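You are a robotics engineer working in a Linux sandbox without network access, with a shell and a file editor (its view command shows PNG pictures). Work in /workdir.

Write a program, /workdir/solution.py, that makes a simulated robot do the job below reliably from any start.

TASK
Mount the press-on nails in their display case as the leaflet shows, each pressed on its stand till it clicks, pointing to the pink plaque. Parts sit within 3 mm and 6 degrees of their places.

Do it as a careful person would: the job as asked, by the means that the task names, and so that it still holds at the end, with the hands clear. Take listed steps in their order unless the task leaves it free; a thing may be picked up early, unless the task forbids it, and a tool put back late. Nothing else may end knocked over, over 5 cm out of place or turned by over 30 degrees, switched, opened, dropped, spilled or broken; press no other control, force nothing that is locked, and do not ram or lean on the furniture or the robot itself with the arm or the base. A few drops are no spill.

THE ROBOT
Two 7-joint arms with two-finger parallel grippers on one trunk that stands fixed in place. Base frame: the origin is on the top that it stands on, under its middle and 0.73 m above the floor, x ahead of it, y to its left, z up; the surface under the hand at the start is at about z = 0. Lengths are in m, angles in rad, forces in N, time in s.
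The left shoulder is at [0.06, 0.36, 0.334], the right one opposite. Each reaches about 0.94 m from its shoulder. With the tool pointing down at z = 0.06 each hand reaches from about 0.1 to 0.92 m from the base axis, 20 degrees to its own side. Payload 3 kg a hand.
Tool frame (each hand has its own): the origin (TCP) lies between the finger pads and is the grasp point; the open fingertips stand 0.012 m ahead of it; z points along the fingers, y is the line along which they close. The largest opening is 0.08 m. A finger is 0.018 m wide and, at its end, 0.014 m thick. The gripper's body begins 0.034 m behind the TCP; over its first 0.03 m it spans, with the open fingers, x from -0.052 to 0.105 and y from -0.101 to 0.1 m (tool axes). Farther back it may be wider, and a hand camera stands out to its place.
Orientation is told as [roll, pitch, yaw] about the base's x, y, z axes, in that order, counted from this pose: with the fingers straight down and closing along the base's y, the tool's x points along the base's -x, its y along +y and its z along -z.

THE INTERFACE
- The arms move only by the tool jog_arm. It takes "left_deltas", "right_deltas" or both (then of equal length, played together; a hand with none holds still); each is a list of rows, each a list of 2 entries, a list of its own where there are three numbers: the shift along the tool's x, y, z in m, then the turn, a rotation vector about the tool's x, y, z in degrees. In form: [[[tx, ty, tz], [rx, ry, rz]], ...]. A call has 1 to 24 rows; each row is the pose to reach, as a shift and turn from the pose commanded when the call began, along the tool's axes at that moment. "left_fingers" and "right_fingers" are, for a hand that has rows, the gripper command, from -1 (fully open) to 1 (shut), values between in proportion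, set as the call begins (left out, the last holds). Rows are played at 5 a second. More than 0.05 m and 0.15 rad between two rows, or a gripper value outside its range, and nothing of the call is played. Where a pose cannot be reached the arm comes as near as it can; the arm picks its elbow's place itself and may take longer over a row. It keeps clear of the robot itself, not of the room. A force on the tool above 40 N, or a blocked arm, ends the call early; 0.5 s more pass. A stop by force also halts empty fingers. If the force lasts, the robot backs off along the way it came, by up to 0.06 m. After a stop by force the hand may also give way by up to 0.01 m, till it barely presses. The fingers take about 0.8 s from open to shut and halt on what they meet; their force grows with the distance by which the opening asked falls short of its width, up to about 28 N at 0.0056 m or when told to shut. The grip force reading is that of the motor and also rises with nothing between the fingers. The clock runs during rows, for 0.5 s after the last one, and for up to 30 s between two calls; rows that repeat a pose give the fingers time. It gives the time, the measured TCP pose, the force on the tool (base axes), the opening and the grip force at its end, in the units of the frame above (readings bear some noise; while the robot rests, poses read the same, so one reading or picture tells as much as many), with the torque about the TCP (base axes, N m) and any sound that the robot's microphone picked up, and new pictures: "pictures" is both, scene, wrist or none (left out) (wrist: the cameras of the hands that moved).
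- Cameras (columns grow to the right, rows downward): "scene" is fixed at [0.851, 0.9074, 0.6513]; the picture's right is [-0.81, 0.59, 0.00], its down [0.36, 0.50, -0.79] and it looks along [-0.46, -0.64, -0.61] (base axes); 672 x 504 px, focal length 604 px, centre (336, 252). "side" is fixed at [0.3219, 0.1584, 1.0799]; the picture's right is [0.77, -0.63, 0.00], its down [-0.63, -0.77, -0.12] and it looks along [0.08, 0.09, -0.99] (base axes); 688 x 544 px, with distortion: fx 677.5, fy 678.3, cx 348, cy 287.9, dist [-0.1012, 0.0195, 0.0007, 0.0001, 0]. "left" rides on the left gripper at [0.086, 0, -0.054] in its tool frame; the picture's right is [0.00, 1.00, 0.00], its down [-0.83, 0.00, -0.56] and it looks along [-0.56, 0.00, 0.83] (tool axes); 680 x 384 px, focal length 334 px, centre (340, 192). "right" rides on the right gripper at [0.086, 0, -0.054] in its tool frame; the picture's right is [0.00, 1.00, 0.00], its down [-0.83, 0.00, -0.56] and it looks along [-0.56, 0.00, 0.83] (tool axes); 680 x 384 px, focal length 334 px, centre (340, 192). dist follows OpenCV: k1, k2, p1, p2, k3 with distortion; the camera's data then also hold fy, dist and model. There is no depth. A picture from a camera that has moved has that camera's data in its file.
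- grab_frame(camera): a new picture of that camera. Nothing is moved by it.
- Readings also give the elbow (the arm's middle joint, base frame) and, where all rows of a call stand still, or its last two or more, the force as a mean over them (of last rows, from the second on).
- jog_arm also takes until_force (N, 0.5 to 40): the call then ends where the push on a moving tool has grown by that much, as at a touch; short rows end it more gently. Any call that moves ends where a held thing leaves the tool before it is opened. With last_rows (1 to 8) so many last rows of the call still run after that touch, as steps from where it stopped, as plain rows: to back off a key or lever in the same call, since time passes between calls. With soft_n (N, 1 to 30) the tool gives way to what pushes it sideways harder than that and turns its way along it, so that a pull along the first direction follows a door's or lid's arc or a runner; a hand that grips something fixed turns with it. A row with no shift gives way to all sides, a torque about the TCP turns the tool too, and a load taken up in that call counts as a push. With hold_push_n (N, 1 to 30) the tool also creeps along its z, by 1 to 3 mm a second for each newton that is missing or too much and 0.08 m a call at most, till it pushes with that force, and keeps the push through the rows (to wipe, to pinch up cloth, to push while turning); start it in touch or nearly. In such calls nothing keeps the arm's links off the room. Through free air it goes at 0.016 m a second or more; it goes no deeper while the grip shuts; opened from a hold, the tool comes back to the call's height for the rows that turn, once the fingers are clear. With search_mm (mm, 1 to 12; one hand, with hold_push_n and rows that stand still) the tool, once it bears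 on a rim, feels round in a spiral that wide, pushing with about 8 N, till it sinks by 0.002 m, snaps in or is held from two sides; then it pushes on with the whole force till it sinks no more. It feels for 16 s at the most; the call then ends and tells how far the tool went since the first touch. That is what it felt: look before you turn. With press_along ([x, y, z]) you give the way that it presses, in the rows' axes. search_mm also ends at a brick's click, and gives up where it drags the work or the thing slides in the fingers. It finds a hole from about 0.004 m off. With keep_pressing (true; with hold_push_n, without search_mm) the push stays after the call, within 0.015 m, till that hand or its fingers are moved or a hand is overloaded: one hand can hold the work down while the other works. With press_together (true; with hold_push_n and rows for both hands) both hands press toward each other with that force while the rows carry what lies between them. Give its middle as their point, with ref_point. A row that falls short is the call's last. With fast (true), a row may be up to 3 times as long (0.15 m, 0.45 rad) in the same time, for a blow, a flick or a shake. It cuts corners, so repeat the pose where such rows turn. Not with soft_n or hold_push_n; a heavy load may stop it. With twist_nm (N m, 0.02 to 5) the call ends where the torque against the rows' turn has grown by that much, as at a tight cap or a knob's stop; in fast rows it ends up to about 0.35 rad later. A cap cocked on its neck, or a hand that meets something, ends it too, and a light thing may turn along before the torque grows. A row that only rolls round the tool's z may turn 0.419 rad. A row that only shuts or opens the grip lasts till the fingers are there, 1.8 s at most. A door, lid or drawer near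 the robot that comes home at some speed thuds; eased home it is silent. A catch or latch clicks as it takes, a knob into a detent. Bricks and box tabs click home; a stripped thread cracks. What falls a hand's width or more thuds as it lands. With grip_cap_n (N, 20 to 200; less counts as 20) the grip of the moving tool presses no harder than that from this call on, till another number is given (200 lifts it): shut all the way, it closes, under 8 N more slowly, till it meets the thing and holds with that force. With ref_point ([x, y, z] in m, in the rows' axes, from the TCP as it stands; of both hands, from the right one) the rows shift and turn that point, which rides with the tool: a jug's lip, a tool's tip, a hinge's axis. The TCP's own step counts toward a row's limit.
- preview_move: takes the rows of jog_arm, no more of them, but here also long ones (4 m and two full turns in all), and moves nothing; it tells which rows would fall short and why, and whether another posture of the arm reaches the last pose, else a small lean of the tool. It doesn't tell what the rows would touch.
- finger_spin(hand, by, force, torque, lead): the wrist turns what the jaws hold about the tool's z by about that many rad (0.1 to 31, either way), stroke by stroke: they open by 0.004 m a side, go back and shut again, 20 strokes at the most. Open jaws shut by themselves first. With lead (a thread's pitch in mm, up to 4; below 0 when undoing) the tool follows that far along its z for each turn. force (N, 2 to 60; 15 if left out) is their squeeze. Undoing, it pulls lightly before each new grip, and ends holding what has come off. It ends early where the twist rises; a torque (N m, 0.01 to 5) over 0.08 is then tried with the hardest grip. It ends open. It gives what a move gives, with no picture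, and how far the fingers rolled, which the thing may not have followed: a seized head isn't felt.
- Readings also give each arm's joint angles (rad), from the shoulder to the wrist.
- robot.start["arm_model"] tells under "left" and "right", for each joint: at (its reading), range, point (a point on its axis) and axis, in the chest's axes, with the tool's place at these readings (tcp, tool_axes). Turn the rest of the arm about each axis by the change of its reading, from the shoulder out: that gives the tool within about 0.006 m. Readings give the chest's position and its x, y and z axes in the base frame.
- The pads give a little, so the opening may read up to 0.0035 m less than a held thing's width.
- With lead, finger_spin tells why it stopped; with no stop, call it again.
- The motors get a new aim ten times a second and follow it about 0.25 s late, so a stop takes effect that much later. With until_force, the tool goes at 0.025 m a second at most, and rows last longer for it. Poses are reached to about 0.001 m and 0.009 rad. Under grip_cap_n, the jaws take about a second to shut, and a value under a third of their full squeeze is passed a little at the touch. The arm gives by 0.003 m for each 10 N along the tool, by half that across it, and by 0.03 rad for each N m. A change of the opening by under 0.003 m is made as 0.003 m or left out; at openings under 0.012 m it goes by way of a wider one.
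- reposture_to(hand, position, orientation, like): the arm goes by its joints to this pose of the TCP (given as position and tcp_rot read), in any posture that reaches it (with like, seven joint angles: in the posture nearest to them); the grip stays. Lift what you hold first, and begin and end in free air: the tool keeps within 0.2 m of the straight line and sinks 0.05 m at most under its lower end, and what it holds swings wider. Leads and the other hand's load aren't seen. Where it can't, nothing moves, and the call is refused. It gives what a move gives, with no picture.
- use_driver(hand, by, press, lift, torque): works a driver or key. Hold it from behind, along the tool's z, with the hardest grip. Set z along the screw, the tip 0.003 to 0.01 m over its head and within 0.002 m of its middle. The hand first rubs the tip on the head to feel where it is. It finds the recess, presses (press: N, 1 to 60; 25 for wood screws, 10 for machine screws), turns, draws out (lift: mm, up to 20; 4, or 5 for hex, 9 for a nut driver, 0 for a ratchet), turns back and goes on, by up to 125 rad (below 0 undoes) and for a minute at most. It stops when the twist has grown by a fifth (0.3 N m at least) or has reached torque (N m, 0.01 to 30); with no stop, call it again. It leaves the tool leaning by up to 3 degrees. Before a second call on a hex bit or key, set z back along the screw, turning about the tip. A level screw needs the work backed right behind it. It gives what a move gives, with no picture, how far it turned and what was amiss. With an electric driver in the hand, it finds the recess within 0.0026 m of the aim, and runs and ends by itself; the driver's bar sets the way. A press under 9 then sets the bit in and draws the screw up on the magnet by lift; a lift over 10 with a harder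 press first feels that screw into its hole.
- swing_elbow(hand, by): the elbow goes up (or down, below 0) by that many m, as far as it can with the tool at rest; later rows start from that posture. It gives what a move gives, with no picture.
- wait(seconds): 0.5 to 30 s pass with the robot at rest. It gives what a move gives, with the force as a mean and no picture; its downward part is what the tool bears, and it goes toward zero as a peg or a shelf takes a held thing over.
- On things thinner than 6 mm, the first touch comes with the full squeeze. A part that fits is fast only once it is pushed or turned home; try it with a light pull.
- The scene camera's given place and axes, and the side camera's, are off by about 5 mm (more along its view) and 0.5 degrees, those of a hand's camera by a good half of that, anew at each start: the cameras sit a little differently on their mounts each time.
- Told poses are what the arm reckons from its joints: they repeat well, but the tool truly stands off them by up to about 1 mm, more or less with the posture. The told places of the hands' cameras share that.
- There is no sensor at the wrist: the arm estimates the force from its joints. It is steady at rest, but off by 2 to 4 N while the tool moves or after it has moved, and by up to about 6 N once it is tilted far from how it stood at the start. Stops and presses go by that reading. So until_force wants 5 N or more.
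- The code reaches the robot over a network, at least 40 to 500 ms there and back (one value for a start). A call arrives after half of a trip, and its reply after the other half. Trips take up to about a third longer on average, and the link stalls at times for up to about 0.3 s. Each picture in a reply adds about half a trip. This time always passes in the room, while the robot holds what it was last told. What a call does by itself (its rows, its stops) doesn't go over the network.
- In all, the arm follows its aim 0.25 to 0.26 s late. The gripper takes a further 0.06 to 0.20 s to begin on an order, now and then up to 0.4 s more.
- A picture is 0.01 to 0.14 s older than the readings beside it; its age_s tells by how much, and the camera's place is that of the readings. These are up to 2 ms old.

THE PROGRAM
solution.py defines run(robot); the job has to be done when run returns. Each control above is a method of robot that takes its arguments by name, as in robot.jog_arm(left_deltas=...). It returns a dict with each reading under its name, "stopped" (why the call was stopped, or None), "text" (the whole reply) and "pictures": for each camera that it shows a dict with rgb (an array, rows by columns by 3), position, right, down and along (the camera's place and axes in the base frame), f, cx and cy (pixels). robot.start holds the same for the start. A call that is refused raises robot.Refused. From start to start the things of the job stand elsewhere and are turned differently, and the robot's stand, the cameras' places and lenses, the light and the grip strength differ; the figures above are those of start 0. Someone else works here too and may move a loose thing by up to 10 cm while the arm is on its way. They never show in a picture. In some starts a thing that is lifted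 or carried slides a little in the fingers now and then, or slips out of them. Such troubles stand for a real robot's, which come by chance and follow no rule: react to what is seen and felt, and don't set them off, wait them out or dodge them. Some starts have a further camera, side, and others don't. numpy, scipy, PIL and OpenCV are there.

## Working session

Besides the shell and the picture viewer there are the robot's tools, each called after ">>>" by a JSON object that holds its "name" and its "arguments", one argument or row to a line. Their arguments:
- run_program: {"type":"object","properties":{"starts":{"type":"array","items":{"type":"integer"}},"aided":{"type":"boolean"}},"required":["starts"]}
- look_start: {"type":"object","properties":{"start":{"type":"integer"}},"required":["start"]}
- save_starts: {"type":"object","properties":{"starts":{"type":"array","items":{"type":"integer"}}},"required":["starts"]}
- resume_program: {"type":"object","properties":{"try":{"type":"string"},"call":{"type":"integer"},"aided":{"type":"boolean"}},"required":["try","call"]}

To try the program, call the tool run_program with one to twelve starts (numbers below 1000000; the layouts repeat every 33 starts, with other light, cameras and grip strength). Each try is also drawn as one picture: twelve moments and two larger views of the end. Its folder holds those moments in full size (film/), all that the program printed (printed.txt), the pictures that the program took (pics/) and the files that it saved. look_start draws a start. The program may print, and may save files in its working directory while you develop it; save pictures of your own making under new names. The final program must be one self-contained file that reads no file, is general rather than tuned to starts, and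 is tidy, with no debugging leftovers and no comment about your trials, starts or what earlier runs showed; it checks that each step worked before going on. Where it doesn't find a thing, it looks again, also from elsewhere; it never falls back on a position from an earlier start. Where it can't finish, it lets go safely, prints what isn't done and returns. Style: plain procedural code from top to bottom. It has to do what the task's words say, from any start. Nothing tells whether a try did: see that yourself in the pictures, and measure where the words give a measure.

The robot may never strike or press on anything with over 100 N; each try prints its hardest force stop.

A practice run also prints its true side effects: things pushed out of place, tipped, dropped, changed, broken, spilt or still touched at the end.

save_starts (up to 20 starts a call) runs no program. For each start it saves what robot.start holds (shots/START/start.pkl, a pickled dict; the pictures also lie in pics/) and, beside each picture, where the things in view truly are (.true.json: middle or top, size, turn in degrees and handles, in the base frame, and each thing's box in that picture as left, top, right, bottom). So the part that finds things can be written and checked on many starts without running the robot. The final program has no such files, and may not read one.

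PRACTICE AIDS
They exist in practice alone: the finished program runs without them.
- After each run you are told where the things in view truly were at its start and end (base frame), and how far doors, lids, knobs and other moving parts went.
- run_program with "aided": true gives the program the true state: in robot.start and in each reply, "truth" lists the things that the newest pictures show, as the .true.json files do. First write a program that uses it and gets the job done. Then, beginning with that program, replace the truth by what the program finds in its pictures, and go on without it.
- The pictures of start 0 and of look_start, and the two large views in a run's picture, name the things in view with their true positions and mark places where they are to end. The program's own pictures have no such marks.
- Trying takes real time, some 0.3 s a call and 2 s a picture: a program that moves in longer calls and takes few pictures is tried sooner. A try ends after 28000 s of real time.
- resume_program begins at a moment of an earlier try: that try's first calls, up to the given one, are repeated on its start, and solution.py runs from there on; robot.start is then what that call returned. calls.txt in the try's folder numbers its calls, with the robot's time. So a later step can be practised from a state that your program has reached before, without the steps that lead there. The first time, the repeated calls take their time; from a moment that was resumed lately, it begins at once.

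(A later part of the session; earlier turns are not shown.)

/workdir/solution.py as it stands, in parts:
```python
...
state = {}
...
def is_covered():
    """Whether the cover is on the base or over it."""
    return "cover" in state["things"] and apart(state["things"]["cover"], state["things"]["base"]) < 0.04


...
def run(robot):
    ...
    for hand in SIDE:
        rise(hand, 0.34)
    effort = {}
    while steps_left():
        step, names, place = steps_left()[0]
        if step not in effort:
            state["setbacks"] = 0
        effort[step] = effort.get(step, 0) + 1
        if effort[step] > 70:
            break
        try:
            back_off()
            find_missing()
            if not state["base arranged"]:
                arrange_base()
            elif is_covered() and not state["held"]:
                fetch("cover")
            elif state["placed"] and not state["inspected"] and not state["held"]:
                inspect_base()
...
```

```bash
cd /workdir; cat src/f_find.py
```

```text
# ---------------------------------------------------------------- finding things

CLOSE_FIT = (10, 6, 4, 3, 2, 2, 2)


def look(hand):
    return make_view(act("grab_frame", camera=hand)["pictures"][hand], hand)


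def view_from(hand, target, distance, leans=(0.59, 0.4, 0.2), yaws=np.arange(0, 6.2, math.pi / 6)):
    """Look at a point from the handiest posture; gives a list with that view, or an empty one."""
    held = state["held"]
    planes, options = solids(without(state["things"], held and held["name"])), []
    for yaw in yaws:
        for rank, lean in enumerate(leans):
            tool = at(*target, yaw, lean) @ DOWNWARD @ at(*-placed(CAMERA, (0, 0, distance)))
            if ball_gap([tool], carried_balls(hand), planes) > 0.02:
                options += [(cost + 0.4 * rank + 0.15 * np.linalg.norm(joints - joints_of(hand)), joints)
                            for joints, cost in zip(*usable_postures(hand, tool, planes))]
    if not options:
        return []
    travel(hand, min(options, key=lambda option: option[0])[1])
    return [look(hand)]


def learn_camera(hand):
    """Look at the fingers at several openings, over the table."""
    for along in (0.65, 0.4, 0.15):
        if hand in state["calibrated"] or state["held"]:
            return
        views = view_from(hand, room_point(along * (1 if hand == state["near"] else 0.6), 0.05), 0.44)
        for opening in (0.012, 0.03):
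            set_fingers(hand, opening)
            views.append(look(hand))
        state["mount"][hand] = CAMERA
        if calibrate(hand, views) > 0.4:
            state["calibrated"].add(hand)
        set_fingers(hand, 0.08)


def looking_hand():
    """The hand to look with, its camera ready."""
    hand = state["held"]["hand"] if state["held"] else state["near"]
    learn_camera(hand)
    if not state["held"] and width_of(hand) < 0.07:
        set_fingers(hand, 0.08)
    return hand


def looks_of(name):
    """A thing's shape as it shows close up: the cover's rim, a stand down to its hole, the base with what is in it."""
    if name == "cover":
        return COVER_RIM
    if name in STANDS and name in state["placed"]:
        return [part("gold", rings((0.011, 0.0075)))] + shape_of(name)[1:]
    if name != "base":
        return shape_of(name)
    inside = without(state["placed"], "cover")
    holes = [hole for index, hole in enumerate(shape_of(name)[3:]) if stand_in(index) is None]
    return shape_of(name)[:3] + holes + [part(tint, placed(place, points)) for other, place in inside.items()
                                         for tint, points, _ in looks_of(other)]


def stand_in(index):
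    """The stand that is seated in a hole."""
    seated = [name for name, place in state["placed"].items() if name in STANDS and apart(place, seat(index)) < 0.01]
    return seated[0] if seated else None


def note(name, pose):
    """Take down where a thing is; what is set in the base goes with it."""
    state["things"][name] = pose
    if name == "base":
        state["things"].update({other: pose @ place for other, place in state["placed"].items()})


def play_of(name, pose, shift):
    """How far a resting thing may be from where it is thought to be, as shifts and turns in its own axes."""
    if name in STANDS:
        return [shift, shift, 0.0005, 0, 0, 0] if is_upright(pose) else [0.001, shift, shift, 40 * shift, 0.05, 0]
    if name in NAILS:
        return [shift, shift, 0.0005, 0.003, 0.003, 30 * shift]
    if is_on_side(pose):
        return [shift, 0.0005, shift, 0.002, 5 * shift, 0.002]
    return [shift, shift, 0.0005, 0.002, 0.002, 5 * shift]


def rivals(name, pose):
    """The poses for which this one is easily taken."""
    if name in NAILS and not is_perched(pose):
        return turned(pose, 2) + turned(pose @ at(pitch=math.pi), 2)
    if name in STANDS and not is_upright(pose) and pose[2, 3] > 0.023:
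        return [pose, at(z=-0.004) @ pose @ at(pitch=-0.35)]
    return turned(pose, 2 if name in ("leaflet", *NAILS) else 1)


def guesses(name, views, middle, radius):
    """The likely poses of a thing near a point, in all the ways in which it may rest."""
    things, fell = state["things"], name in state["last seen"]
    shape = shape_of(name) + COVER_RIM if name == "cover" else looks_of(name)
    rests = [at(z=ON_RIB if name in NAILS else 0)]
    if name in NAILS and fell:
        rests += [at(z=0.003), at(z=0.071)]
    if name in STANDS and fell:
        rests += [LYING, at(z=0.016) @ LYING]
    if name == "cover" and fell:
        rests += TOPPLED
    found = [(score, pose, rest) for rest in rests for pose, score in search(views, shape, rest, middle, radius)]
    log("guesses", name, ["%.2f" % entry[0] for entry in found])
    if name == "cover":
        found = [entry for entry in found if entry[2] is max(found, key=lambda entry: entry[0])[2]]
    ground = solids({other: things[other] for other in ("leaflet", "base", "rack", "cover") if other in things})
    places = [place for _, names, place in steps_left() if name in names and name != "cover"]
    poses = [things["base"] @ place for place in places if fell and "base" in things]
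    for score, pose, rest in found:
        if score > max(0.18, 0.7 * max(entry[0] for entry in found)):
            if is_on_rib(pose) and (not fell or "rack" in things and apart(pose, things["rack"]) < 0.085):
                poses.append(pose)
            if fell and name in NAILS + STANDS:
                floor = floor_under(placed(pose, (0, 0, 0.015 * (name in STANDS))) + (0, 0, 0.04), ground)
                height = 0.003 if name in NAILS else 0 if is_upright(pose) else LYING[2, 3]
                poses.append(at(z=floor + height - pose[2, 3]) @ pose)
            elif name not in NAILS:
                poses += turned(pose, 2 if name == "base" else 1)
    return poses


def uncluttered(name, views):
    """The views without the things that could be taken for this one or that hide it."""
    others = ["leaflet"] + (["base"] if name == "cover" else [*STANDS] if name in STANDS else [])
    others += [other for other in NAILS + STANDS if is_held(other)]
    views = hiding(views, *(other for other in others if other != name))
    for view, rib in itertools.product(views, free_ribs() if name == "white" and "rack" in state["things"] else ()):
        blank_out(view, placed(state["things"]["rack"] @ rib, RIB))
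    return views


def shows_pattern(name, view, pose):
    """Only a nail's top side has a pattern; the green one's is a thin stripe, which from afar merely makes it paler."""
    middle = [[x * width_across(name) * np.interp(y, (-0.012, -0.004), (0.05, 0.25)), y, 0.002]
              for y in np.linspace(-0.012, 0.01, 23) for x in np.linspace(-1, 1, 7)]
    greenness = np.log((view["rgb"][..., 1] + 4) / (view["rgb"][..., 0] + 4))
    plain = np.maximum(greenness, view["tints"]["table"]) if name == "green" else view["tints"][shape_of(name)[0][0]]
    return np.percentile(sample(plain, project(view, placed(pose, middle))[None]), 8) < 0.25


def mistakes(name, pose):
    """How often a thing was thought to be at this place and wasn't."""
    return min(2, sum(other == name and apart(pose, place) < 0.012 for other, place in state["mistaken"]))


def doubt(name):
    """A thing doesn't seem to be where it was thought to be."""
    if name in NAILS and is_on_rib(state["things"][name]):
        forget("rack")
    elif has_fallen(name):
        state["mistaken"].append((name, state["things"][name]))
    forget(name)


def best_fit(name, views, shape, poses, shift, reaches):
    """Fit a thing from several poses and their rivals; gives the best agreement and its pose."""
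    fits = [fit(views, shape, guess, play_of(name, guess, shift), reaches)
            for pose in poses for guess in rivals(name, pose)]
    log("fits", name, ["%.2f" % agreement(views, shape, pose) for pose in fits])
    fits = [(agreement(views, shape, pose) - 0.1 * mistakes(name, pose), pose) for pose in fits]
    fits.sort(key=lambda entry: -entry[0])
    if not fits:
        return 0, None
    share, best = fits[0]
    if name in NAILS and not is_perched(best):
        face_up = all(shows_pattern(name, view, best) for view in views)
        best = next((pose for _, pose in fits if (pose[2, 2] > 0) == face_up and apart(pose, best) < 0.01), best)
    return share, best


def find(name, views, middle, radius):
    """Look for a thing near a point in views from above."""
    things, views = state["things"], uncluttered(name, views)
    if name in STANDS and name not in state["last seen"]:
        views = hiding(views, "rack")
    least = 0.35 if name == "white" and name in state["last seen"] else 0.2
    shift, reaches = (0.03, (60, 40, 40, 25, 25, 12, 8, 5, 3)) if name == "leaflet" else (0.006, (12, 8, 5, 3, 3))
    share, pose = best_fit(name, views, looks_of(name), guesses(name, views, middle, radius), shift, reaches)
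    if share > least:
        before = state["last seen"].get(name, pose)
        if name in ("rack", "cover") and is_upright(pose):
            pose = min(turned(pose, 2), key=lambda same: difference(same, before))
        elif name in NAILS and name not in state["ribs"]:
            state["ribs"][name] = min(RIBS, key=lambda rib: apart(things["rack"] @ rib, pose))
        note(name, pose)
        things.update({nail: pose @ inverse(before) @ things[nail] for nail in riders(name)})
        state["home"][name] = pose @ inverse(before) @ state["home"].get(name, before)
        log("found", name, error=(name, pose))


def missing():
    return [name for name in ("leaflet", "base", "rack", "cover", *STANDS, *NAILS) if name not in state["things"]]


def survey(hand, offset):
    """Look over the whole table for the things whose places aren't known."""
    things, views = state["things"], []
    for along, inward in ((0.68, -0.07), (0.68, 0.18), (0.4, 0.18), (0.12, 0.18), (0.12, -0.07), (0.4, -0.07)):
        views += view_from(hand, room_point(along + offset[0], inward + offset[1]), 0.44)
    if "leaflet" not in things:
        facing = math.atan2(state["inward"][1], state["inward"][0]) + np.array([0, -0.3, 0.3])
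        views += view_from(hand, room_point(0.45 + offset[0], 0.42, 0.1), 0.5, (0, -0.2, 0.2), facing)
    for name in missing():
        if name == "leaflet":
            find(name, views, room_point(0.45, 0.45), 0.25)
        elif name not in NAILS or name in state["last seen"]:
            find(name, views, room_point(0.42, 0.08), 0.56)
        elif "rack" in things:
            find(name, views, things["rack"][:3, 3], 0.09)


def find_nearby(name):
    """Look for a thing round the place where it was last seen."""
    middle = state["last seen"][name][:3, 3] * (1, 1, 0)
    views = views_round(middle, 0.3)
    if views:
        find(name, views, middle, 0.2)


def find_missing():
    """Look for what isn't known, at last everywhere and from other sides; what has strayed gets a second look."""
    things, lost = state["things"], [name for name in missing() if name in state["last seen"]]
    for name in lost:
        find_nearby(name)
    for offset in ((0, 0), (0.1, -0.07), (-0.1, 0.05)):
        if missing():
            survey(looking_hand(), offset)
    for name in lost:
        if name in things and has_fallen(name) and apart(things[name], state["last seen"][name]) > 0.06:
            state["last seen"][name] = things.pop(name)
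            find_nearby(name)
            if name not in things:
                state["mistaken"].append((name, state["last seen"][name]))
    if missing() == lost == ["cover"] and len(steps_left()) == 1:  # if it is askew on the base, it has to be felt for
        note("cover", things["base"] @ place_of("cover"))
    if missing():
        raise Trouble("can't find the " + ", ".join(missing()))


def is_hidden(name, view):
    """Whether a fallen thing lies mostly behind the ribs or the other parts, or the cover's rim on the dark base."""
    things, view = state["things"], dict(view, open=view["open"].copy())
    if not has_fallen(name):
        return name == "cover" and is_covered()
    for other in set(NAILS + STANDS) & set(things) - {name}:
        blank_out(view, placed(things[other], points_of(other)))
    for rib in state["ribs"].values():
        blank_out(view, placed(things["rack"] @ rib, RIB))
    return sample(view["open"], project(view, placed(things[name], points_of(name)))[None]).mean() < 0.5


def confirm(name, views):
    """Fit a thing anew to one close view or two; raises Trouble if it isn't there."""
    if not views:
        raise Trouble(f"there is no way to look at the {name}")
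    views = [view for view in uncluttered(name, views) if not is_hidden(name, view)]
    guess, shape = state["things"][name], looks_of(name)
    if not views:
        log("confirm", name, "hidden", error=(name, guess))
        return guess
    shift, reaches = 0.004 / len(views), (20, 12, 8, 5, 3, 3, 2, 2, 2)[2 * len(views) - 2:]
    share, pose = best_fit(name, views, shape, [guess], shift, reaches)
    if name == "base" and len(views) == 1:
        rival_share, rival = best_fit(name, views, shape, [guess @ at(PITCH), guess @ at(-PITCH)], shift, reaches)
        pose = rival if rival_share > share + 0.12 else pose
    share = agreement(views[-1:], shape[2:] if name == "cover" and len(views) > 1 else shape, pose)
    log("confirm", name, "agreement %.2f" % share, "moved", between(guess, pose), error=(name, pose))
    hard_to_see = name in state["last seen"] or is_held("cover")
    if share < (0.28 if not hard_to_see else 0.11 if name == "base" else 0.15):
        doubt(name)
        raise Trouble(f"the {name} isn't where it was")
    note(name, pose)
    return pose


def sits_askew(name, view, guess, level_share):
    """Whether the held nail fits the picture better when it is tilted about its edges."""
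    edge = at(0, 0.002, -0.003)
    shape = [part(tint, placed(inverse(edge), points)) for tint, points, _ in shape_of(name)]
    play = [0.0003, 0.001, 0.001, 0.15, 0.15, 0.05]
    fits = [fit([view], shape, guess @ edge @ at(pitch=pitch, roll=roll), play, CLOSE_FIT)
            for pitch, roll in ((0, 0), (0.3, 0), (-0.3, 0), (0, 0.3), (0, -0.3))]
    shares = [agreement([view], shape, pose) for pose in fits]
    tilt = np.linalg.norm(between(guess, fits[np.argmax(shares)])[3:5])
    log("askew?", "%.2f tilt %.2f width change %.2f" % (max(shares), tilt, 1000 * (view["width"] - state["held"]["width"])))
    return max(shares) > max(level_share + 0.04, 0.38) and tilt > 0.2


def check_hold(view):
    """See how the held thing sits in the fingers: it may have slid, or swung unless it is held by its ends."""
    held, view = state["held"], dict(view, open=view["open nearby"])
    name, guess = held["name"], view["tool"] @ inverse(held["as taken"])
    steady = name in STANDS or by_ends(name, held["hold"])
    play = ([0.0003, 0.0002, 0.003, 0.005, 0.005, 0] if steady else
            [0.003, 0.0003, 0.003, 0.002, 0.05, 0.005] if name == "cover" else
            [0.0003, 0.0008, 0.002, 0.02, 0.01, 0.05])
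    fits = [fit([view], looks_of(name), at(z=-sunk) @ guess, play, CLOSE_FIT) for sunk in (0, 0.005, 0.01, 0.015)]
    shares = [agreement([view], looks_of(name), pose) for pose in fits]
    pose = fits[np.argmax(shares - 0.03 * np.arange(4))]
    log("in hand", name, "agreement %.2f %.2f" % (shares[0], max(shares[1:])), "moved", between(guess, pose), error=(name, pose))
    changed = abs(view["width"] - held["width"]) > 0.00045
    unlike = max(shares) < 0.12 and name != "white" and not is_perched(held["rest"])
    askew = name in NAILS and not steady and (changed or unlike or sits_askew(name, view, guess, max(shares)))
    dangling = name in STANDS and max(shares) > 0.25 and pose[2, 3] < guess[2, 3] - 0.007
    if (askew or dangling) and state["askew"][name] < 2:
        state["askew"][name] += 1
        held["tries"] = 0
        raise Trouble(f"the {name} sits badly in the fingers")
    if max(shares) > 0.25 and (name == "cover" or pose[2, 3] < guess[2, 3] + 0.0012):
        held["hold"] = inverse(pose) @ view["tool"]
        state["things"][name] = pose
    elif name == "cover":
        raise Trouble("the cover has shifted in the fingers")


def views_round(point, distance):
    """Two views of a point from above, from different sides."""
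    hand, aside = looking_hand(), 0.2 * distance * state["along"]
    return view_from(hand, point + aside, distance) + view_from(hand, point - aside, distance)


def views_across(point, distance):
    """Slanting views from the base's front and back, in which the nails stand out against the table."""
    hand, yaws = looking_hand(), yaw_of(state["things"]["base"]) + np.array([0, 0.4, -0.4, 0.8, -0.8])
    views = [view for side in (1, -1)
             for view in view_from(hand, point, distance, (-0.2, 0, 0.2), yaws + side * math.pi / 2)]
    return views or views_round(point, distance)


def shows_stray_gold(pose, views):
    """Whether gold shows round a stand's place, as it does when the stand has toppled with its foot in the hole."""
    ring = placed(pose, rings((0.02, 0.016)))[None]
    return any(from_above([view], "gold", ring).sum() > 0.8 for view in hiding(views, *STANDS))


def fit_placed(name, views):
    """How clearly the pictures show a part near where it was set, its pose, and whether that is its place."""
    expected, shape = state["things"][name], looks_of(name)
    pose = fit(views, shape, expected, [0.003, 0.003, 0.0003, 0.005, 0.005, 0.3 * (name in NAILS)], CLOSE_FIT)
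    share, off = agreement(views, shape, pose), between(expected, pose)
    log("placed", name, "agreement %.2f" % share, off, error=(name, expected))
    if name in STANDS and share < 0.55 and shows_stray_gold(expected, views):
        share = 0
    straight = abs(off[5]) < min(0.1, 0.05 + 0.015 * state["turns"][name] + (name not in state["clicked"]))
    return share, pose, share > 0.22 and np.linalg.norm(off[:2]) < 0.003 and straight


def check_placed(name, views):
    """Make sure that a part sits in its place; in case of doubt, look again from close by."""
    first = fit_placed(name, views)
    if first[2]:
        return
    views = (views_across if name in NAILS else views_round)(state["things"][name][:3, 3], 0.2)
    confirm("base", views)
    second = fit_placed(name, views)
    if not second[2]:
        forget(name)
        share, pose, _ = max(first, second, key=lambda found: found[0])
        if share > (0.22 if name in state["clicked"] else 0.28 if name in NAILS else 0.4):
            note(name, pose)
        raise Trouble(f"the {name} isn't in its place")


def inspect_base():
    """Make sure that everything that was set in the base is still there."""
    views = views_round(placed(state["things"]["base"], (0, 0, 0.03)), 0.26)
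    confirm("base", views)
    for index, nail in enumerate(NAILS):
        if stand_in(index):
            check_placed(nail if nail in state["placed"] else stand_in(index), views)
    state["inspected"] = True
```

```bash
cd /workdir; cat src/c_plan.py; cat dev/build.py | head -80
```

```text
# ---------------------------------------------------------------- choosing postures

HOVER = at(z=0.09)
HAND_BALLS = ARM_BALLS[ARM_BALLS[:, 0] == 6, 1:]


def finger_balls(opening):
    return np.array([[0, side * (opening / 2 + out), z, radius] for side in (1, -1)
                     for out, z, radius in ((0.007, 0.004, 0.008), (0.007, -0.005, 0.008), (0.013, -0.018, 0.012))])


def ball_gap(tools, balls, planes):
    """How far some balls that ride with the tool stay from these solids, over all the poses."""
    return min((distance_to(planes, placed(tool, balls[:, :3])) - balls[:, 3]).min() for tool in tools)


def room_gap(hand, joints, planes):
    """For each posture, how far the arm stays from the room."""
    centres = arm_balls(hand, joints)[:, 3:]
    return (np.minimum(distance_to(planes, centres), centres[..., 2]) - ARM_BALLS[3:, 4]).min(1)


def rest_posture(hand):
    """Folded out of the other arm's way."""
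    if hand == state["near"]:
        return np.array([-1.3, -0.1, 0, 2.3, 0, 0.95, -0.8])
    return np.array([0.15, -0.95, 0, 2.85, 0, 1.25, -0.6])


def awkwardness(hand, joints, planes, least_slack):
    """For each posture, how awkward it is; endless if it can't be used."""
    slack = np.minimum(joints - LOW, HIGH - joints).min(1)
    own, room = own_gap(hand, joints, rest_posture(OTHER[hand])), room_gap(hand, joints, planes)
    cost = (4 * np.maximum(0.25 - slack, 0) + 40 * np.maximum(0.035 - own, 0) + 900 * np.maximum(0.011 - own, 0)
            + 60 * np.maximum(0.015 - room, 0) + 0.5 * np.maximum(np.abs(joints[:, 4]) - 0.8, 0)
            + 0.3 * np.abs(joints[:, 2]) + 3 * np.maximum(0.8 - joints[:, 3], 0)
            + 4 * (np.abs(joints[:, 4]) > 2) * (joints[:, 3] > 2.75))
    return np.where((slack > least_slack) & (own > -0.004) & (room > 0.003) & (joints[:, 3] > 0.62), cost, np.inf)


def usable_postures(hand, tool, planes):
    """The postures in which the arm can be sent to a tool pose, and what each costs."""
    joints = postures(hand, tool)
    joints = joints[(np.abs(joints[:, 2]) < 1.5) & (np.minimum(joints - LOW, HIGH - joints).min(1) > 0.14)]
    cost = awkwardness(hand, joints, planes, 0.14) if len(joints) else np.zeros(0)
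    cost += 12 * sum(other == hand and apart(pose, tool) < 0.02 and np.trace(pose[:3, :3].T @ tool[:3, :3]) > 2.985
                     for other, pose in state["failed"])
    return joints[cost < np.inf], cost[cost < np.inf]


def reach(hand, tool, planes, opening):
    """The cost of working at a pose, and the posture from which to go down to it."""
    way = [at(z=rise) @ tool for rise in (0, 0.03, 0.06)]
    fingers = ball_gap(way, finger_balls(opening), planes)
    if fingers < 0.0005 or ball_gap(way, HAND_BALLS, planes) < 0.003:
        return np.inf, None
    high, high_cost = usable_postures(hand, HOVER @ tool, planes)
    if not len(high):
        return np.inf, None
    low = lowered(hand, high, HOVER[2, 3])
    cost = awkwardness(hand, low, planes, 0.05) + 0.5 * high_cost + 4 * np.maximum(np.abs(low - high).max(1) - 0.3, 0)
    cost += 60 * max(0.008 - fingers, 0) + 1000 * max(0.003 - fingers, 0)
    return cost.min(), high[cost.argmin()] if cost.min() < np.inf else None


def finger_drop(tool):
    """How far the fingertips reach below the tool's origin."""
    return -(box(0.017, 0, 0, 0.0123) @ tool[2, :3]).min()


def tips_at(point, yaw, lean, gap=0.0007):
    """The tool's pose with the fingertips down to a point; if it leans, their ends pass it by this gap."""
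    tool = at(*point, yaw, lean) @ DOWNWARD @ at(lean and math.copysign(0.0085, lean) - gap / lean, 0, -0.0123)
    tool[2, 3] = point[2] + finger_drop(tool)
    return tool


def width_across(name):
    """The width of a thing where it is gripped."""
    if name in NAILS:
        return 2 * points_of(name)[:, 0].max()
    return {"stand": 0.012, "cover": 0.054, "base": 0.0695, "rack": 0.004}[name.split()[0]]


def by_ends(name, hold):
    """Whether a hold has a nail's two ends between the fingers."""
    return name in NAILS and abs(hold[1, 1]) > 0.95


def holds(name, pose, planes):
    """The ways to hold a resting thing: what each costs, the tool's pose in the thing's axes, the opening before."""
    if name in NAILS and not is_perched(pose):
        return lying_nail_holds(name, pose, planes)
    lengthwise, spare, leans = pose[:3, 0], 0.022, (0, 0.25, -0.2)
    if name in NAILS:
        grips, lengthwise, spare = [(0, at(0, 0.002, -0.003))], pose[:3, 1], 0.008
        leans = (0, 0.15, -0.15, 0.3, -0.3, 0.45, -0.42, 0.6)
    elif name in STANDS and is_upright(pose):
        grips = [(0, at(z=0.021)), (2, at(z=0.027)), (4, at(z=0.031))]
        leans = (0, 0.25, -0.25, 0.5, -0.45, 0.75, -0.7, 0.9, 1, 1.1)
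    elif name in STANDS:
        grips, lengthwise, spare = [(0, at(z=0.0225))], pose[:3, 2], 0.012
        leans = (-0.42, -0.3, -0.15, 0, 0.3, 0.6)
    elif name == "cover":
        upper = at(0, 0.022 * pose[2, 1], 0.034 + 0.018 * pose[2, 2])
        grips = [(30 * abs(x), at(x) @ upper) for x in (0, -0.03, 0.03, -0.06, 0.06, -0.09, 0.09)]
        leans += (0.5, -0.45, 0.75, 1)
        spare += 0.004 * is_on_side(pose)
    elif name == "base":
        grips = [(10 * abs(x), at(x, 0, 0.009)) for x in (0, -0.05, 0.05, -0.09, 0.09)]
        leans += (0.5, -0.45)
    else:
        grips, lengthwise, spare = [(0, rib @ at(z=-0.007)) for rib in free_ribs()], pose[:3, 1], 0.013
    found, opening = [], min(width_across(name) + spare, 0.08)
    itself = bounds(placed(pose, points_of(name)), yaw_of(pose))[None]
    for extra, grip in grips:
        point = (pose @ grip)[:3, 3]
        for yaw in math.atan2(lengthwise[1], lengthwise[0]) + np.array([0, math.pi]):
            floor = max(floor_under(placed(at(*point, yaw), (0, side * opening / 2, 0)), planes) for side in (1, -1))
            for lean in leans if floor < point[2] + 0.002 else ():
                tool = at(*point, yaw, lean) @ DOWNWARD @ at(z=-0.004)
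                tool[2, 3] = max(tool[2, 3], floor + finger_drop(tool) + 0.001)
                if name != "cover" or ball_gap([tool], HAND_BALLS, itself) > 0.003:
                    found.append((extra + 3 * abs(lean), inverse(pose) @ tool, opening))
    return found


def lying_nail_holds(name, pose, planes):
    """A nail on its back is taken by its sides; face up, these lie on the ground, so its ends are better."""
    tips = floor_under(pose[:3, 3], planes) + 0.0013
    sides, ends = (*placed(pose, (0, 0.002, 0))[:2], tips), (*pose[:2, 3], tips)
    ways = [(4 * is_upright(pose), sides, yaw, width_across(name) + 0.008) for yaw in (math.pi / 2, -math.pi / 2)]
    ways += [(0, ends, yaw, END_OPENING) for yaw in (0, math.pi) if is_upright(pose)]
    leans = (0, 0.15, -0.15, 0.3, -0.3, 0.45) if is_upright(pose) else (0, 0.15, -0.15)
    return [(extra + 6 * abs(lean), inverse(pose) @ tips_at(point, yaw_of(pose) + yaw, lean), opening)
            for extra, point, yaw, opening in ways for lean in leans]


def span(name, pose, yaw, planes):
    """The box round a lying thing along some yaw: least corner (at the fingertips' height), middle, far corner."""
    points = placed(pose, points_of(name)) @ turn(2, yaw)
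    low, middle, high = np.linspace(points.min(0), points.max(0), 3)
    low[2] = max(low[2], floor_under(pose[:3, 3] + (0, 0, 0.003), planes)) + 0.0017
    return low, middle, high


def rough_holds(name, pose, planes):
    """The ways to get a small thing out of a tight spot, gripped from any side; a lying stand also by its foot."""
    best_yaw, found = math.pi / 2 * (name in NAILS and not is_upright(pose)), []
    for yaw in np.arange(0, 6.2, math.pi / 6):
        axes = turn(2, yaw_of(pose) + yaw)
        low, middle, high = span(name, pose, yaw_of(pose) + yaw, planes)
        cost = 2 * abs(math.sin(2 * yaw)) + 4 * abs(math.sin(yaw - best_yaw))
        grips = [(4e4 * shift ** 2, middle[0] + shift, 0) for shift in (0.005, -0.005, 0.009, -0.009)]
        foot = [placed(pose, (0, 0, 0.003)) @ axes[:, 0]] if name in STANDS and abs(math.sin(yaw)) < 0.6 else []
        for along, lean in itertools.product([middle[0]] + foot, (0, 0.3, -0.3, 0.45, -0.45, 0.6)):
            grips.append((3 * abs(lean) + 50 * abs(along - middle[0]), along, lean))
        for extra, along, lean in grips:
            tool = tips_at(axes @ (along, middle[1], low[2]), yaw_of(pose) + yaw, lean)
            found.append((cost + extra, inverse(pose) @ tool, high[1] - low[1] + 0.007))
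    return found


def touches(name, pose, planes):
    """The ways to set the shut fingertips, or one of the open ones, on a nail's crest, right over its stand."""
    return [(max(40 * lean, -80 * lean) + abs(math.cos(yaw)) + 30 * abs(aside),
             tips_at((0, 0.0018, 0.0039), yaw, lean, 0.0002) @ at(y=aside), max(2 * abs(aside) - 0.011, 0))
            for yaw in np.arange(0, 6.2, math.pi / 6) for lean in (0, 0.1, -0.1, 0.25, -0.25, 0.45)
            for aside in (0, 0.025, -0.025, 0.045, -0.045)]


def rubs(name, pose, planes):
    """The ways to set the shut fingertips on a lying nail so as to drag it."""
    return [(3 * abs(lean) + 500 * short,
             inverse(pose) @ tips_at(placed(at(*pose[:3, 3], yaw), (short, 0, 0.0035)), yaw, lean), 0)
            for yaw in np.arange(0, 6.2, math.pi / 8) for lean in (0, 0.3, -0.3, 0.45, -0.45, 0.6, 0.8, 1)
            for short in ((0, 0.003) if lean > 0.5 else (0,))]


def shoves(name, pose, planes):
    """The ways to set one fingertip or both behind a lying thing so as to push it, each with the goal it leads to."""
    beside = min(state["things"]["base"], state["things"]["rack"], key=lambda other: apart(other, pose))
    fingers = [(quarter, 0, 0) for quarter in range(4)] + [(0, 0.008, 0), (2, 0.008, 0)]
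    fingers += [(quarter, 0.022, centre) for quarter in (0, 2) for centre in (0.018, -0.018)]
    found = []
    for way in yaw_of(beside) + np.arange(0, 6.2, math.pi / 12):
        axes, (low, middle, high) = turn(2, way), span(name, pose, way, planes)
        path = np.outer(np.linspace(0, 0.075, 11), axes[:, 0])
        lack = crowding(name, (pose[:3, 3] + path) * (1, 1, 0), 0.09)
        for (quarter, opening, centre), lean, aside in itertools.product(
                fingers, (0, 0.3, 0.6, 0.9, 1.1), (0, 0.004, -0.004, 0.008, -0.008)):
            overhang = math.pi / 2 - lean if quarter == 2 and lean else lean * (quarter == 0)
            behind = (0.017 if quarter % 2 else 0.005 if lean else 0.012) + (high[2] - low[2]) * math.tan(overhang)
            point = axes @ (low[0] - behind, middle[1] + centre + aside, low[2])
            tool, balls = tips_at(point, way + quarter * math.pi / 2, lean), finger_balls(opening)
            room = distance_to(planes, placed(tool, balls[:, :3]) + path[:, None]) - balls[:, 3]
            steps = np.cumprod(room.min(1) > 0.001).sum() - 1
            if steps * 0.0075 > behind + 0.009:
                cost = (60 * lack[steps] + 4 * lean + 4 * overhang ** 2 + 6e4 * aside ** 2
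                        + 200 * abs(opening - 0.008) + 0.4 * (10 - steps))
                found.append((cost, inverse(pose) @ tool, opening, at(*path[steps]) @ pose))
    return found


def roll_path(pose, way):
    """The shifts by which a fingertip rolls the toppled cover over its lower edge, pressing lightly, and leaves it."""
    tip = np.array((-0.007, 0, 0.054) if is_on_side(pose) else (0, 0, 0.068))
    arc = [turn(1, angle) @ tip * (0.95 + 0.025 * angle ** 2) - tip for angle in np.linspace(0, 1.35, 17)]
    return [at(*turn(2, way) @ point) for point in arc + [arc[-1] + (0.03, 0, 0)]]


def rolls(name, pose, planes):
    """The ways to set the shut fingertips on the toppled cover, by its rim, each with the goal of their path."""
    found, (inset, leans) = [], (0.012, (0.6, -0.55)) if is_on_side(pose) else (0.001, (0, 0.1, -0.1))
    for way in yaw_of(pose) + np.array([math.pi / 2, -math.pi / 2]):
        axes, (_, middle, (edge, _, height)) = turn(2, way), span(name, pose, way, planes)
        lack = crowding(name, (box(height, 0.2, 0, 0) + (edge + height, middle[1], 0)) @ axes.T, 0.06).max()
        for aside, lean in itertools.product((0, 0.04, -0.04), leans) if axes[:, 0] @ pose[:3, 2] < 0.5 else ():
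            tool = at(*axes @ (edge - inset, middle[1] + aside, height), way + math.pi * (lean < 0), lean) @ DOWNWARD
            cost = 100 * lack + 40 * abs(aside) + abs(lean - leans[0])
            found.append((cost, inverse(pose) @ tool @ at(z=-0.012), 0, roll_path(pose, way)[-1] @ pose))
    return found


def alike(name, pose):
    """The poses in which a thing is just as it is in this one."""
    return turned(pose, 1 if not is_upright(pose) else 24 if name in STANDS else 2 if name == "cover" else 1)


def cheapest(hand, poses, hold, planes, opening):
    """Of some poses of a held thing, the handiest: its cost, the posture above it and the pose."""
    return min(((*reach(hand, pose @ hold, planes, opening), pose) for pose in poses), key=lambda option: option[0])


def obstacles(name, goal, things):
    """The solids for a hand that takes a thing to a goal: neither the thing nor the stand that it goes on."""
    return solids({other: pose for other, pose in things.items()
                   if other != name and (other not in STANDS or name not in NAILS or apart(pose, goal) > 0.005)})


def plan_transfer(name, goals, things, limit=np.inf, manner=holds):
    """The handiest way to take a thing to one of some goals, if there is one that costs less than the limit."""
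    planes = obstacles(name, goals[0], things)
    later = obstacles(name, goals[0], without(things, *riders(name)))
    ways = manner(name, things[name], planes)
    if len(alike(name, things[name])) > 1:
        ways = [way for way in ways if way[1][0, 0] < 0]
    options = [(extra + 0.6 * (hand != state["near"]), hand, *way) for hand in SIDE for extra, *way in ways]
    best = {"cost": np.inf, "name": name}
    for extra, hand, hold, opening, *own_goals in sorted(options, key=lambda option: option[0]):
        if extra + 0.3 > min(best["cost"], limit):
            break
        pick, joints, pose = cheapest(hand, alike(name, things[name]), hold, planes, opening)
        if extra + pick < min(best["cost"], limit):
            put, _, goal = cheapest(hand, own_goals or goals, hold, later, opening - 0.002)
            if extra + pick + put < min(best["cost"], limit):
                best = {"cost": extra + pick + put, "name": name, "hand": hand, "hold": hold, "opening": opening,
                        "joints": joints, "pose": pose, "goal": goal, "manner": manner}
    return best


def plan_meeting(hand, name, hold):
    """Where the two hands can face each other, with a nail's hollow side toward the hand that holds it.

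    Gives that hand's posture, the other's posture a little way off, and the other's hold on the nail's ends."""
    planes, other, options = solids(without(state["things"], name)), OTHER[hand], []
    for along, height, slant in itertools.product((0.36, 0.48), (0.17, 0.28), (0, 0.4, 0.8)):
        for spin in np.arange(0.2, 6.2, math.pi / 4):
            nail = (at(*room_point(along, 0.08, height), -SIDE[state["near"]] * slant, roll=SIDE[hand] * math.pi / 2)
                    @ at(yaw=spin))
            giving, giving_cost = usable_postures(hand, nail @ hold, planes)
            for ends in turned(at(z=0.007) @ DOWNWARD, 2) if len(giving) else ():
                waiting, waiting_cost = usable_postures(other, nail @ ends @ at(z=-0.09), planes)
                taking_cost = usable_postures(other, nail @ ends, planes)[1]
                if len(waiting) and len(taking_cost):
                    options.append((giving_cost.min() + waiting_cost.min() + taking_cost.min() + 5 * height,
                                    giving[giving_cost.argmin()], waiting[waiting_cost.argmin()], ends))
    if not options:
        raise Trouble("the hands can't meet")
    log("meeting cost %.1f" % min(option[0] for option in options))
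    return min(options, key=lambda option: option[0])[1:]


def crowding(name, spots, room):
    """What some places lack of this much room for a thing, and of a fair distance from the robot and the edge."""
    feet = np.linalg.norm(spots[:, None, :2] - TRUNK_BALLS[[0, 5, 10], :2], axis=-1).min(1)
    free = distance_to(solids(without(state["things"], name)), spots)
    return (np.maximum(room - free, 0) + np.maximum(0.3 - feet, 0) / 2
            + 3 * np.maximum(TABLE_EDGE + 0.1 - spots @ state["inward"], 0))


def clearance(points, planes):
    """How far some points on the table stay from these solids and from the arms' feet."""
    feet = np.linalg.norm(points[:, None, :2] - FEET[:, :2], axis=-1) - FEET[:, 2]
    return min(distance_to(planes, points).min(), feet.min())


def plan_sweep(name):
    """How to set one end of the cover down over a lying thing, and the pull that takes that to a roomier place."""
    things, pose, options = state["things"], state["things"][name], []
    planes, best = solids(without(things, name, "cover")), {"cost": np.inf}
    rim = np.array([[x, y, 0.005] for x in np.linspace(-0.105, 0.105, 18) for y in (-0.027, 0, 0.027)])
    pulls = np.array([pull for pull in rings((0.04, 0), (0.07, 0), (0.13, 0))[::2] if pull[0] > -0.001])
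    for way in np.arange(0, 6.2, math.pi / 24):
        low, middle, high = span(name, pose, way, planes)
        start, slack = at(yaw=way) @ at(low[0] + 0.097, middle[1]), 0.024 - high[1] + middle[1]
        shifts = (pulls - pulls.clip(-slack, slack) * (0, 1, 0)) @ turn(2, -way)
        lack = crowding(name, (pose[:3, 3] + [*shifts, (0, 0, 0)]) * (1, 1, 0), 0.05)
        for pull, shift, left in zip(pulls @ turn(2, -way), shifts, lack):
            swept = (placed(start, rim) + np.linspace(0 * pull, pull, 12)[:, None]).reshape(-1, 3)
            if slack > 0.004 and left < lack[-1] - 0.01 and clearance(swept, planes) > 0.004:
                options.append((200 * left, start, at(*pull), at(*shift) @ pose))
    for extra, start, pull, end in sorted(options, key=lambda option: option[0])[:60]:
        plan = plan_transfer("cover", alike("cover", start), things, best["cost"] - extra)
        if plan["cost"] < np.inf:
            plan["cost"] += extra + reach(plan["hand"], pull @ plan["goal"] @ plan["hold"], planes, 0.056)[0]
            best = min(best, dict(plan, pull=pull, end=end), key=lambda option: option["cost"])
    return best


def ways_out(name):
    """The roomiest of the poses to which a lying nail can be dragged."""
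    pose, shifts = state["things"][name], rings((0.07, 0))
    paths = pose[:3, 3] + (0, 0, 0.004) + np.linspace(0.2 * shifts, shifts, 12)
    gap = distance_to(solids(without(state["things"], name)), paths).min(0)
    lack = crowding(name, paths[-1] * (1, 1, 0), 0.09) + 10 * np.maximum(0.012 - gap, 0)
    return [at(*shift) @ pose for shift in shifts[lack < lack.min() + 0.025]]


def free_spots(name, room):
    """Places on the table this far from everything else: near the thing, near the base and between the arms."""
    things, found = state["things"], []
    spots = np.array([room_point(along, inward, 0.005) for along in np.arange(0.05, 0.85, 0.04)
                      for inward in np.arange(TABLE_EDGE + 0.14, 0.32, 0.04)])
    lack = crowding(name, spots, room)
    for middle in (things[name][:3, 3], things.get("base", things[name])[:3, 3], (0.4, 0, 0), (0.4, 0, 0)):
        spot = spots[(10 * lack + np.linalg.norm(spots - middle, axis=1)).argmin()]
        found.append(at(*spot[:2]))
        lack[np.linalg.norm(spots - spot, axis=1) < 0.09] = np.inf
    return found


def riders(name):
    """The nails that go with a thing when it is slid."""
    things = state["things"]
    return [nail for nail in NAILS if name == "rack" and nail in things and is_on_rib(things[nail])]


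def moved_to(name, pose):
    """The things as they would be with one of them elsewhere."""
    things = state["things"]
    return {**things, **{other: pose @ inverse(things[name]) @ things[other] for other in [name] + riders(name)}}


def is_on_rib(pose):
    return abs(pose[2, 3] - ON_RIB) < 0.004


def is_perched(pose):
    """Whether a nail rests on a rib or on a stand."""
    return is_on_rib(pose) or abs(pose[2, 3] - ON_STAND) < 0.005


def is_covered():
    """Whether the cover is on the base or over it."""
    return "cover" in state["things"] and apart(state["things"]["cover"], state["things"]["base"]) < 0.04


def has_fallen(name):
    """Whether a stand or a nail has left its first place and lies about."""
    return name in state["last seen"] and (name in STANDS or name in NAILS and not is_perched(state["things"][name]))


def small_shifts(name, distance=0.04):
    """Poses to which the base or the rack can be slid while staying this close to where it was found."""
    home, things = state["home"][name], state["things"]
    others = solids(without(things, name, *riders("rack")))
    rim = points_of(name) * (1, 1, 0) + (0, 0, 0.005)
    poses = [at(distance * math.cos(way), distance * math.sin(way)) @ home @ at(yaw=yaw)
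             for yaw in (0, 0.22, -0.22, 0.42, -0.42) for way in np.arange(0, 6.2, math.pi / 4)]
    poses += [home @ at(yaw=yaw) for yaw in (0.42, -0.42)]
    needed = min(0.008, clearance(placed(things[name], rim), others) - 0.001)

    def gap(pose, share):
        return clearance(placed(things[name] @ nudge(share * between(things[name], pose)), rim), others)

    return [pose for pose in poses if all(gap(pose, share) > needed for share in (0.35, 0.7, 1))]
# no arguments: the final program (log lines removed); "dbg ...": with logging
import sys,glob,re
text=''.join(open(p).read() for p in sorted(glob.glob('/workdir/src/*.py')))
if 'dbg' not in sys.argv: text=''.join(l for l in text.splitlines(True) if not re.match(r'\s*log\(',l))
open('/workdir/solution.py','w').write(text+''.join(open('/workdir/dev/%s.py'%a).read() for a in sys.argv[1:]))
```

```bash
cd /workdir; cat src/d_move.py; cat dev/exp_cover2.py
```

```text
# ---------------------------------------------------------------- moving

def act(control, **arguments):
    """Call a control and keep track of the readings and of what is in the hand."""
    reply = getattr(state["robot"], control)(**arguments)
    state["reading"].update(reply)
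    if "snap" in str(reply.get("heard")):
        state["clicked"].update(name for name in NAILS if name in state["placed"] or is_held(name))
    held = state["held"]
    if held:
        state["things"][held["name"]] = tool_of(held["hand"]) @ inverse(held["hold"])
        width = width_of(held["hand"])
        if width < held["asked"] + 0.0005 or "left the tool" in (reply.get("stopped") or ""):
            state["held"] = None
            state["aim"][held["hand"]] = tool_of(held["hand"])
            forget(held["name"])
            raise Trouble(f"the {held['name']} slipped out of the fingers")
        if abs(width - held["width"]) > 0.0015:
            held["tries"] = 0
    return reply


def is_held(name):
    return bool(state["held"]) and state["held"]["name"] == name


def forget(name):
    """A thing is no longer where it was; if it lay on the rack, that may have been moved with it."""
    things = state["things"]
    if name in things:
        pose = state["last seen"][name] = things.pop(name)
        if "rack" in things and apart(pose, things["rack"]) < 0.11 and pose[2, 3] < 0.024:
            forget("rack")
    state["placed"].pop(name, None)
    state["inspected"] = False


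def bumped():
    """Something was in the way, so the cover, the one tall thing that is loose, may have been moved."""
    if not is_held("cover") and "cover" not in state["placed"]:
        forget("cover")


def carried_balls(hand):
    """Balls that fill the fingers and what they hold, in the tool's axes."""
    balls, held = finger_balls(width_of(hand)), state["held"]
    if not held or held["hand"] != hand:
        return balls
    low, high = points_of(held["name"]).min(0), points_of(held["name"]).max(0)
    middles = (low + high) / 2 + np.outer(np.linspace(-0.4, 0.4, 5), (high[0] - low[0], 0, 0))
    radius = math.hypot(*(high - low)[1:]) / 2
    return np.vstack([balls, np.insert(placed(inverse(held["hold"]), middles), 3, radius, 1)])


def route(hand, goal):
    """Postures that lead to the goal clear of everything, by straight joint moves."""
    start, rng, held = joints_of(hand), state["rng"], state["held"]
    planes, carried = solids(without(state["things"], held and held["name"])), carried_balls(hand)

    def spare(joints):
        tips, axes = link_frames(hand, joints)[6]
        load = distance_to(planes, tips[:, None] + carried[:, :3] @ axes.swapaxes(1, 2)) - carried[:, 3]
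        room = np.minimum(room_gap(hand, joints, planes), load.min(1))
        return np.minimum(own_gap(hand, joints, joints_of(OTHER[hand])) - 0.02, room - 0.025)

    ends = np.array([start, goal])
    tight = np.minimum(spare(ends), 0) - 0.002
    edge = min(TABLE_EDGE + 0.08, *link_frames(hand, ends)[6][0] @ state["inward"]) - 0.01 if held else -9

    def is_clear(a, b):
        joints = np.linspace(a, b, int(np.abs(b - a).max() / 0.04) + 2)
        needed = np.minimum((tight + 0.04 * np.abs(joints[:, None] - ends).max(-1)).min(1), 0)
        tips = link_frames(hand, joints)[6][0]
        astray = np.linalg.norm(tips - np.linspace(tips[0], tips[-1], len(tips)), axis=1).max()
        return (astray < 0.17 and tips[:, 2].min() > tips[[0, -1], 2].min() - 0.035
                and (tips @ state["inward"]).min() > edge and (spare(joints) >= needed).all())

    if is_clear(start, goal):
        return [goal]
    for spread in (0.15, 0.3, 0.6, 1.0):
        via = start + rng.uniform(-0.2, 1.2, (1500, 1)).clip(0, 1) * (goal - start) + rng.normal(0, spread, (1500, 7))
        via[::2, [2, 4]] *= 0.3
        via[::2, 5] = math.pi - via[::2, 1] - via[::2, 3]
        via = via[((via > LOW + 0.05) & (via < HIGH - 0.05)).all(1)]
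        nodes = np.vstack([ends, via[(spare(via) > 0.005) & (link_frames(hand, via)[6][0][:, 2] > 0.11)][:90]])
        tips, axes = link_frames(hand, nodes)[6]
        cost = np.linalg.norm(nodes[:, None] - nodes, axis=-1) + 2 + axes[:, 2, 2] + 3 * tips[:, 2]
        checked = set()
        for _ in range(400):
            before = dijkstra(cost, indices=0, return_predecessors=True)[1]
            if before[1] < 0:
                break
            chain = [1]
            while chain[0]:
                chain.insert(0, before[chain[0]])
            for a, b in zip(chain, chain[1:]):
                if (a, b) not in checked and not is_clear(nodes[a], nodes[b]):
                    cost[a, b] = cost[b, a] = 0
                    break
                checked.add((a, b))
            else:
                return list(nodes[chain[1:]])
    state["failed"].append((hand, pose_from(*link_frames(hand, goal)[6])))
    raise Trouble(f"there is no clear way for the {hand} arm")


def travel(hand, goal):
    """Take the arm through free air into a posture, once the other arm is folded away."""
    other = OTHER[hand]
    if np.abs(joints_of(other) - rest_posture(other)).max() > 0.3:
        follow_route(other, rest_posture(other))
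    follow_route(hand, goal)


def follow_route(hand, goal):
    """A leg that the robot refuses is gone in halves."""
    legs = route(hand, goal)
    while legs:
        tool = pose_from(*link_frames(hand, legs[0])[6])
        try:
            reply = act("reposture_to", hand=hand, position=tool[:3, 3].tolist(), like=legs[0].tolist(),
                        orientation=Rotation.from_matrix((tool @ DOWNWARD)[:3, :3]).as_euler("xyz").tolist())
        except state["robot"].Refused:
            if np.abs(legs[0] - joints_of(hand)).max() > 0.4 and len(legs) < 12:
                legs.insert(0, (legs[0] + joints_of(hand)) / 2)
            else:
                move(hand, tool)
                legs.pop(0)
            continue
        state["aim"][hand] = tool_of(hand) if reply["stopped"] else tool
        if reply["stopped"]:
            bumped()
            raise Trouble(f"the {hand} arm was stopped on its way: {reply['stopped']}")
        legs.pop(0)


def jog(hand, *poses, step=0.02, opening=None, **options):
    """Lead the tool straight through some poses and let it come to rest, or stop where the options say."""
    aim = state["aim"][hand]
    rows = []
    for start, end in zip((aim,) + poses, poses):
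        change = between(start, end)
        count = int(max(np.linalg.norm(change[:3]) / step, np.linalg.norm(change[3:]) / 0.1)) + 1
        rows += [between(aim, start @ nudge(change * (row + 1) / count)) for row in range(count)]
    rows = [[row[:3].tolist(), np.degrees(row[3:]).tolist()] for row in rows + rows[-1:]]
    if opening is not None:
        options[hand + "_fingers"] = float(np.clip(1 - opening / 0.04, -1, 1))
    reply = act("jog_arm", **{hand + "_deltas": rows}, **options)
    state["aim"][hand] = tool_of(hand) if reply["stopped"] or "out of reach" in reply["text"] else poses[-1]
    return reply


def move(hand, *poses, **options):
    """Jog through free air, and make sure of getting there."""
    reply = jog(hand, *poses, **options)
    if difference(tool_of(hand), poses[-1]) > 0.004:
        state["failed"].append((hand, poses[-1]))
        if reply["stopped"]:
            bumped()
        raise Trouble(f"the {hand} hand fell short: {reply['stopped'] or 'out of reach'}")


def touch_down(hand, depth, force=6):
    """Sink slowly till the tool meets something, by this depth at most; tells whether it did."""
    goal = at(z=-depth) @ state["aim"][hand]
    reply = jog(hand, goal, step=max(0.0015, depth / 22), until_force=force)
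    if "out of reach" in reply["text"] and not reply["stopped"] and difference(tool_of(hand), goal) > 0.007:
        state["failed"].append((hand, goal))
        raise Trouble(f"the {hand} hand can't get low enough")
    return bool(reply["stopped"])


def set_fingers(hand, opening):
    jog(hand, state["aim"][hand], opening=opening)


def rise(hand, height):
    """Go straight up till the tool is at least this high."""
    if tool_of(hand)[2, 3] < height - 0.005:
        jog(hand, at(z=height - state["aim"][hand][2, 3]) @ state["aim"][hand])


def home_in(hand, pose, along, across):
    """The joints stick, so go up and come down till the tool is this close to a pose, along the pads and across."""
    for _ in range(6):
        off = between(tool_of(hand), pose)
        if abs(off[1]) < across and math.hypot(off[0], off[2] / 2) < along:
            return
        aim = state["aim"][hand] @ nudge(0.8 * off)
        move(hand, at(z=0.006) @ aim, aim, step=0.003)


# ---- development only: the program itself leaves the cover askew on the base once, to practise the recovery
_install=install; _once=[]
def install(name,place):
    if name!='cover' or _once: return _install(name,place)
    hand=state['held']['hand']; place,tool=line_up(name,place); _once.append(1)
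    rng=np.random.default_rng(int(1e6*sum(state['robot'].start['pictures']['scene']['position']))%99991)
    d=state['things']['base'][:3,:3]@(rng.uniform(-.009,.009),rng.uniform(-.006,.006),rng.uniform(0,.02))
    log('MISSET',(1000*d).round()); jog(hand,at(*d)@state['aim'][hand],step=.004)
    state['placed'][name]=place; let_go(hand); check_cover()
```

```bash
cd /workdir; cat > /tmp/e.py <<'EOF'
import sys; sys.path.insert(0,'/workdir/dev'); from ed import *
sub(G,'''        if effort[step] > 70:
            break
''','''        if effort[step] > 70 or is_covered() and state["fetches"]["cover"] > 5:
            break
''')
EOF
python3 /tmp/e.py; python3 dev/build.py dbg exp_cover2; python3 -c "import ast;ast.parse(open('solution.py').read())"; grep -n "fetches\"\]\[\"cover" solution.py
```

```text
2164:        if effort[step] > 70 or is_covered() and state["fetches"]["cover"] > 5:
```

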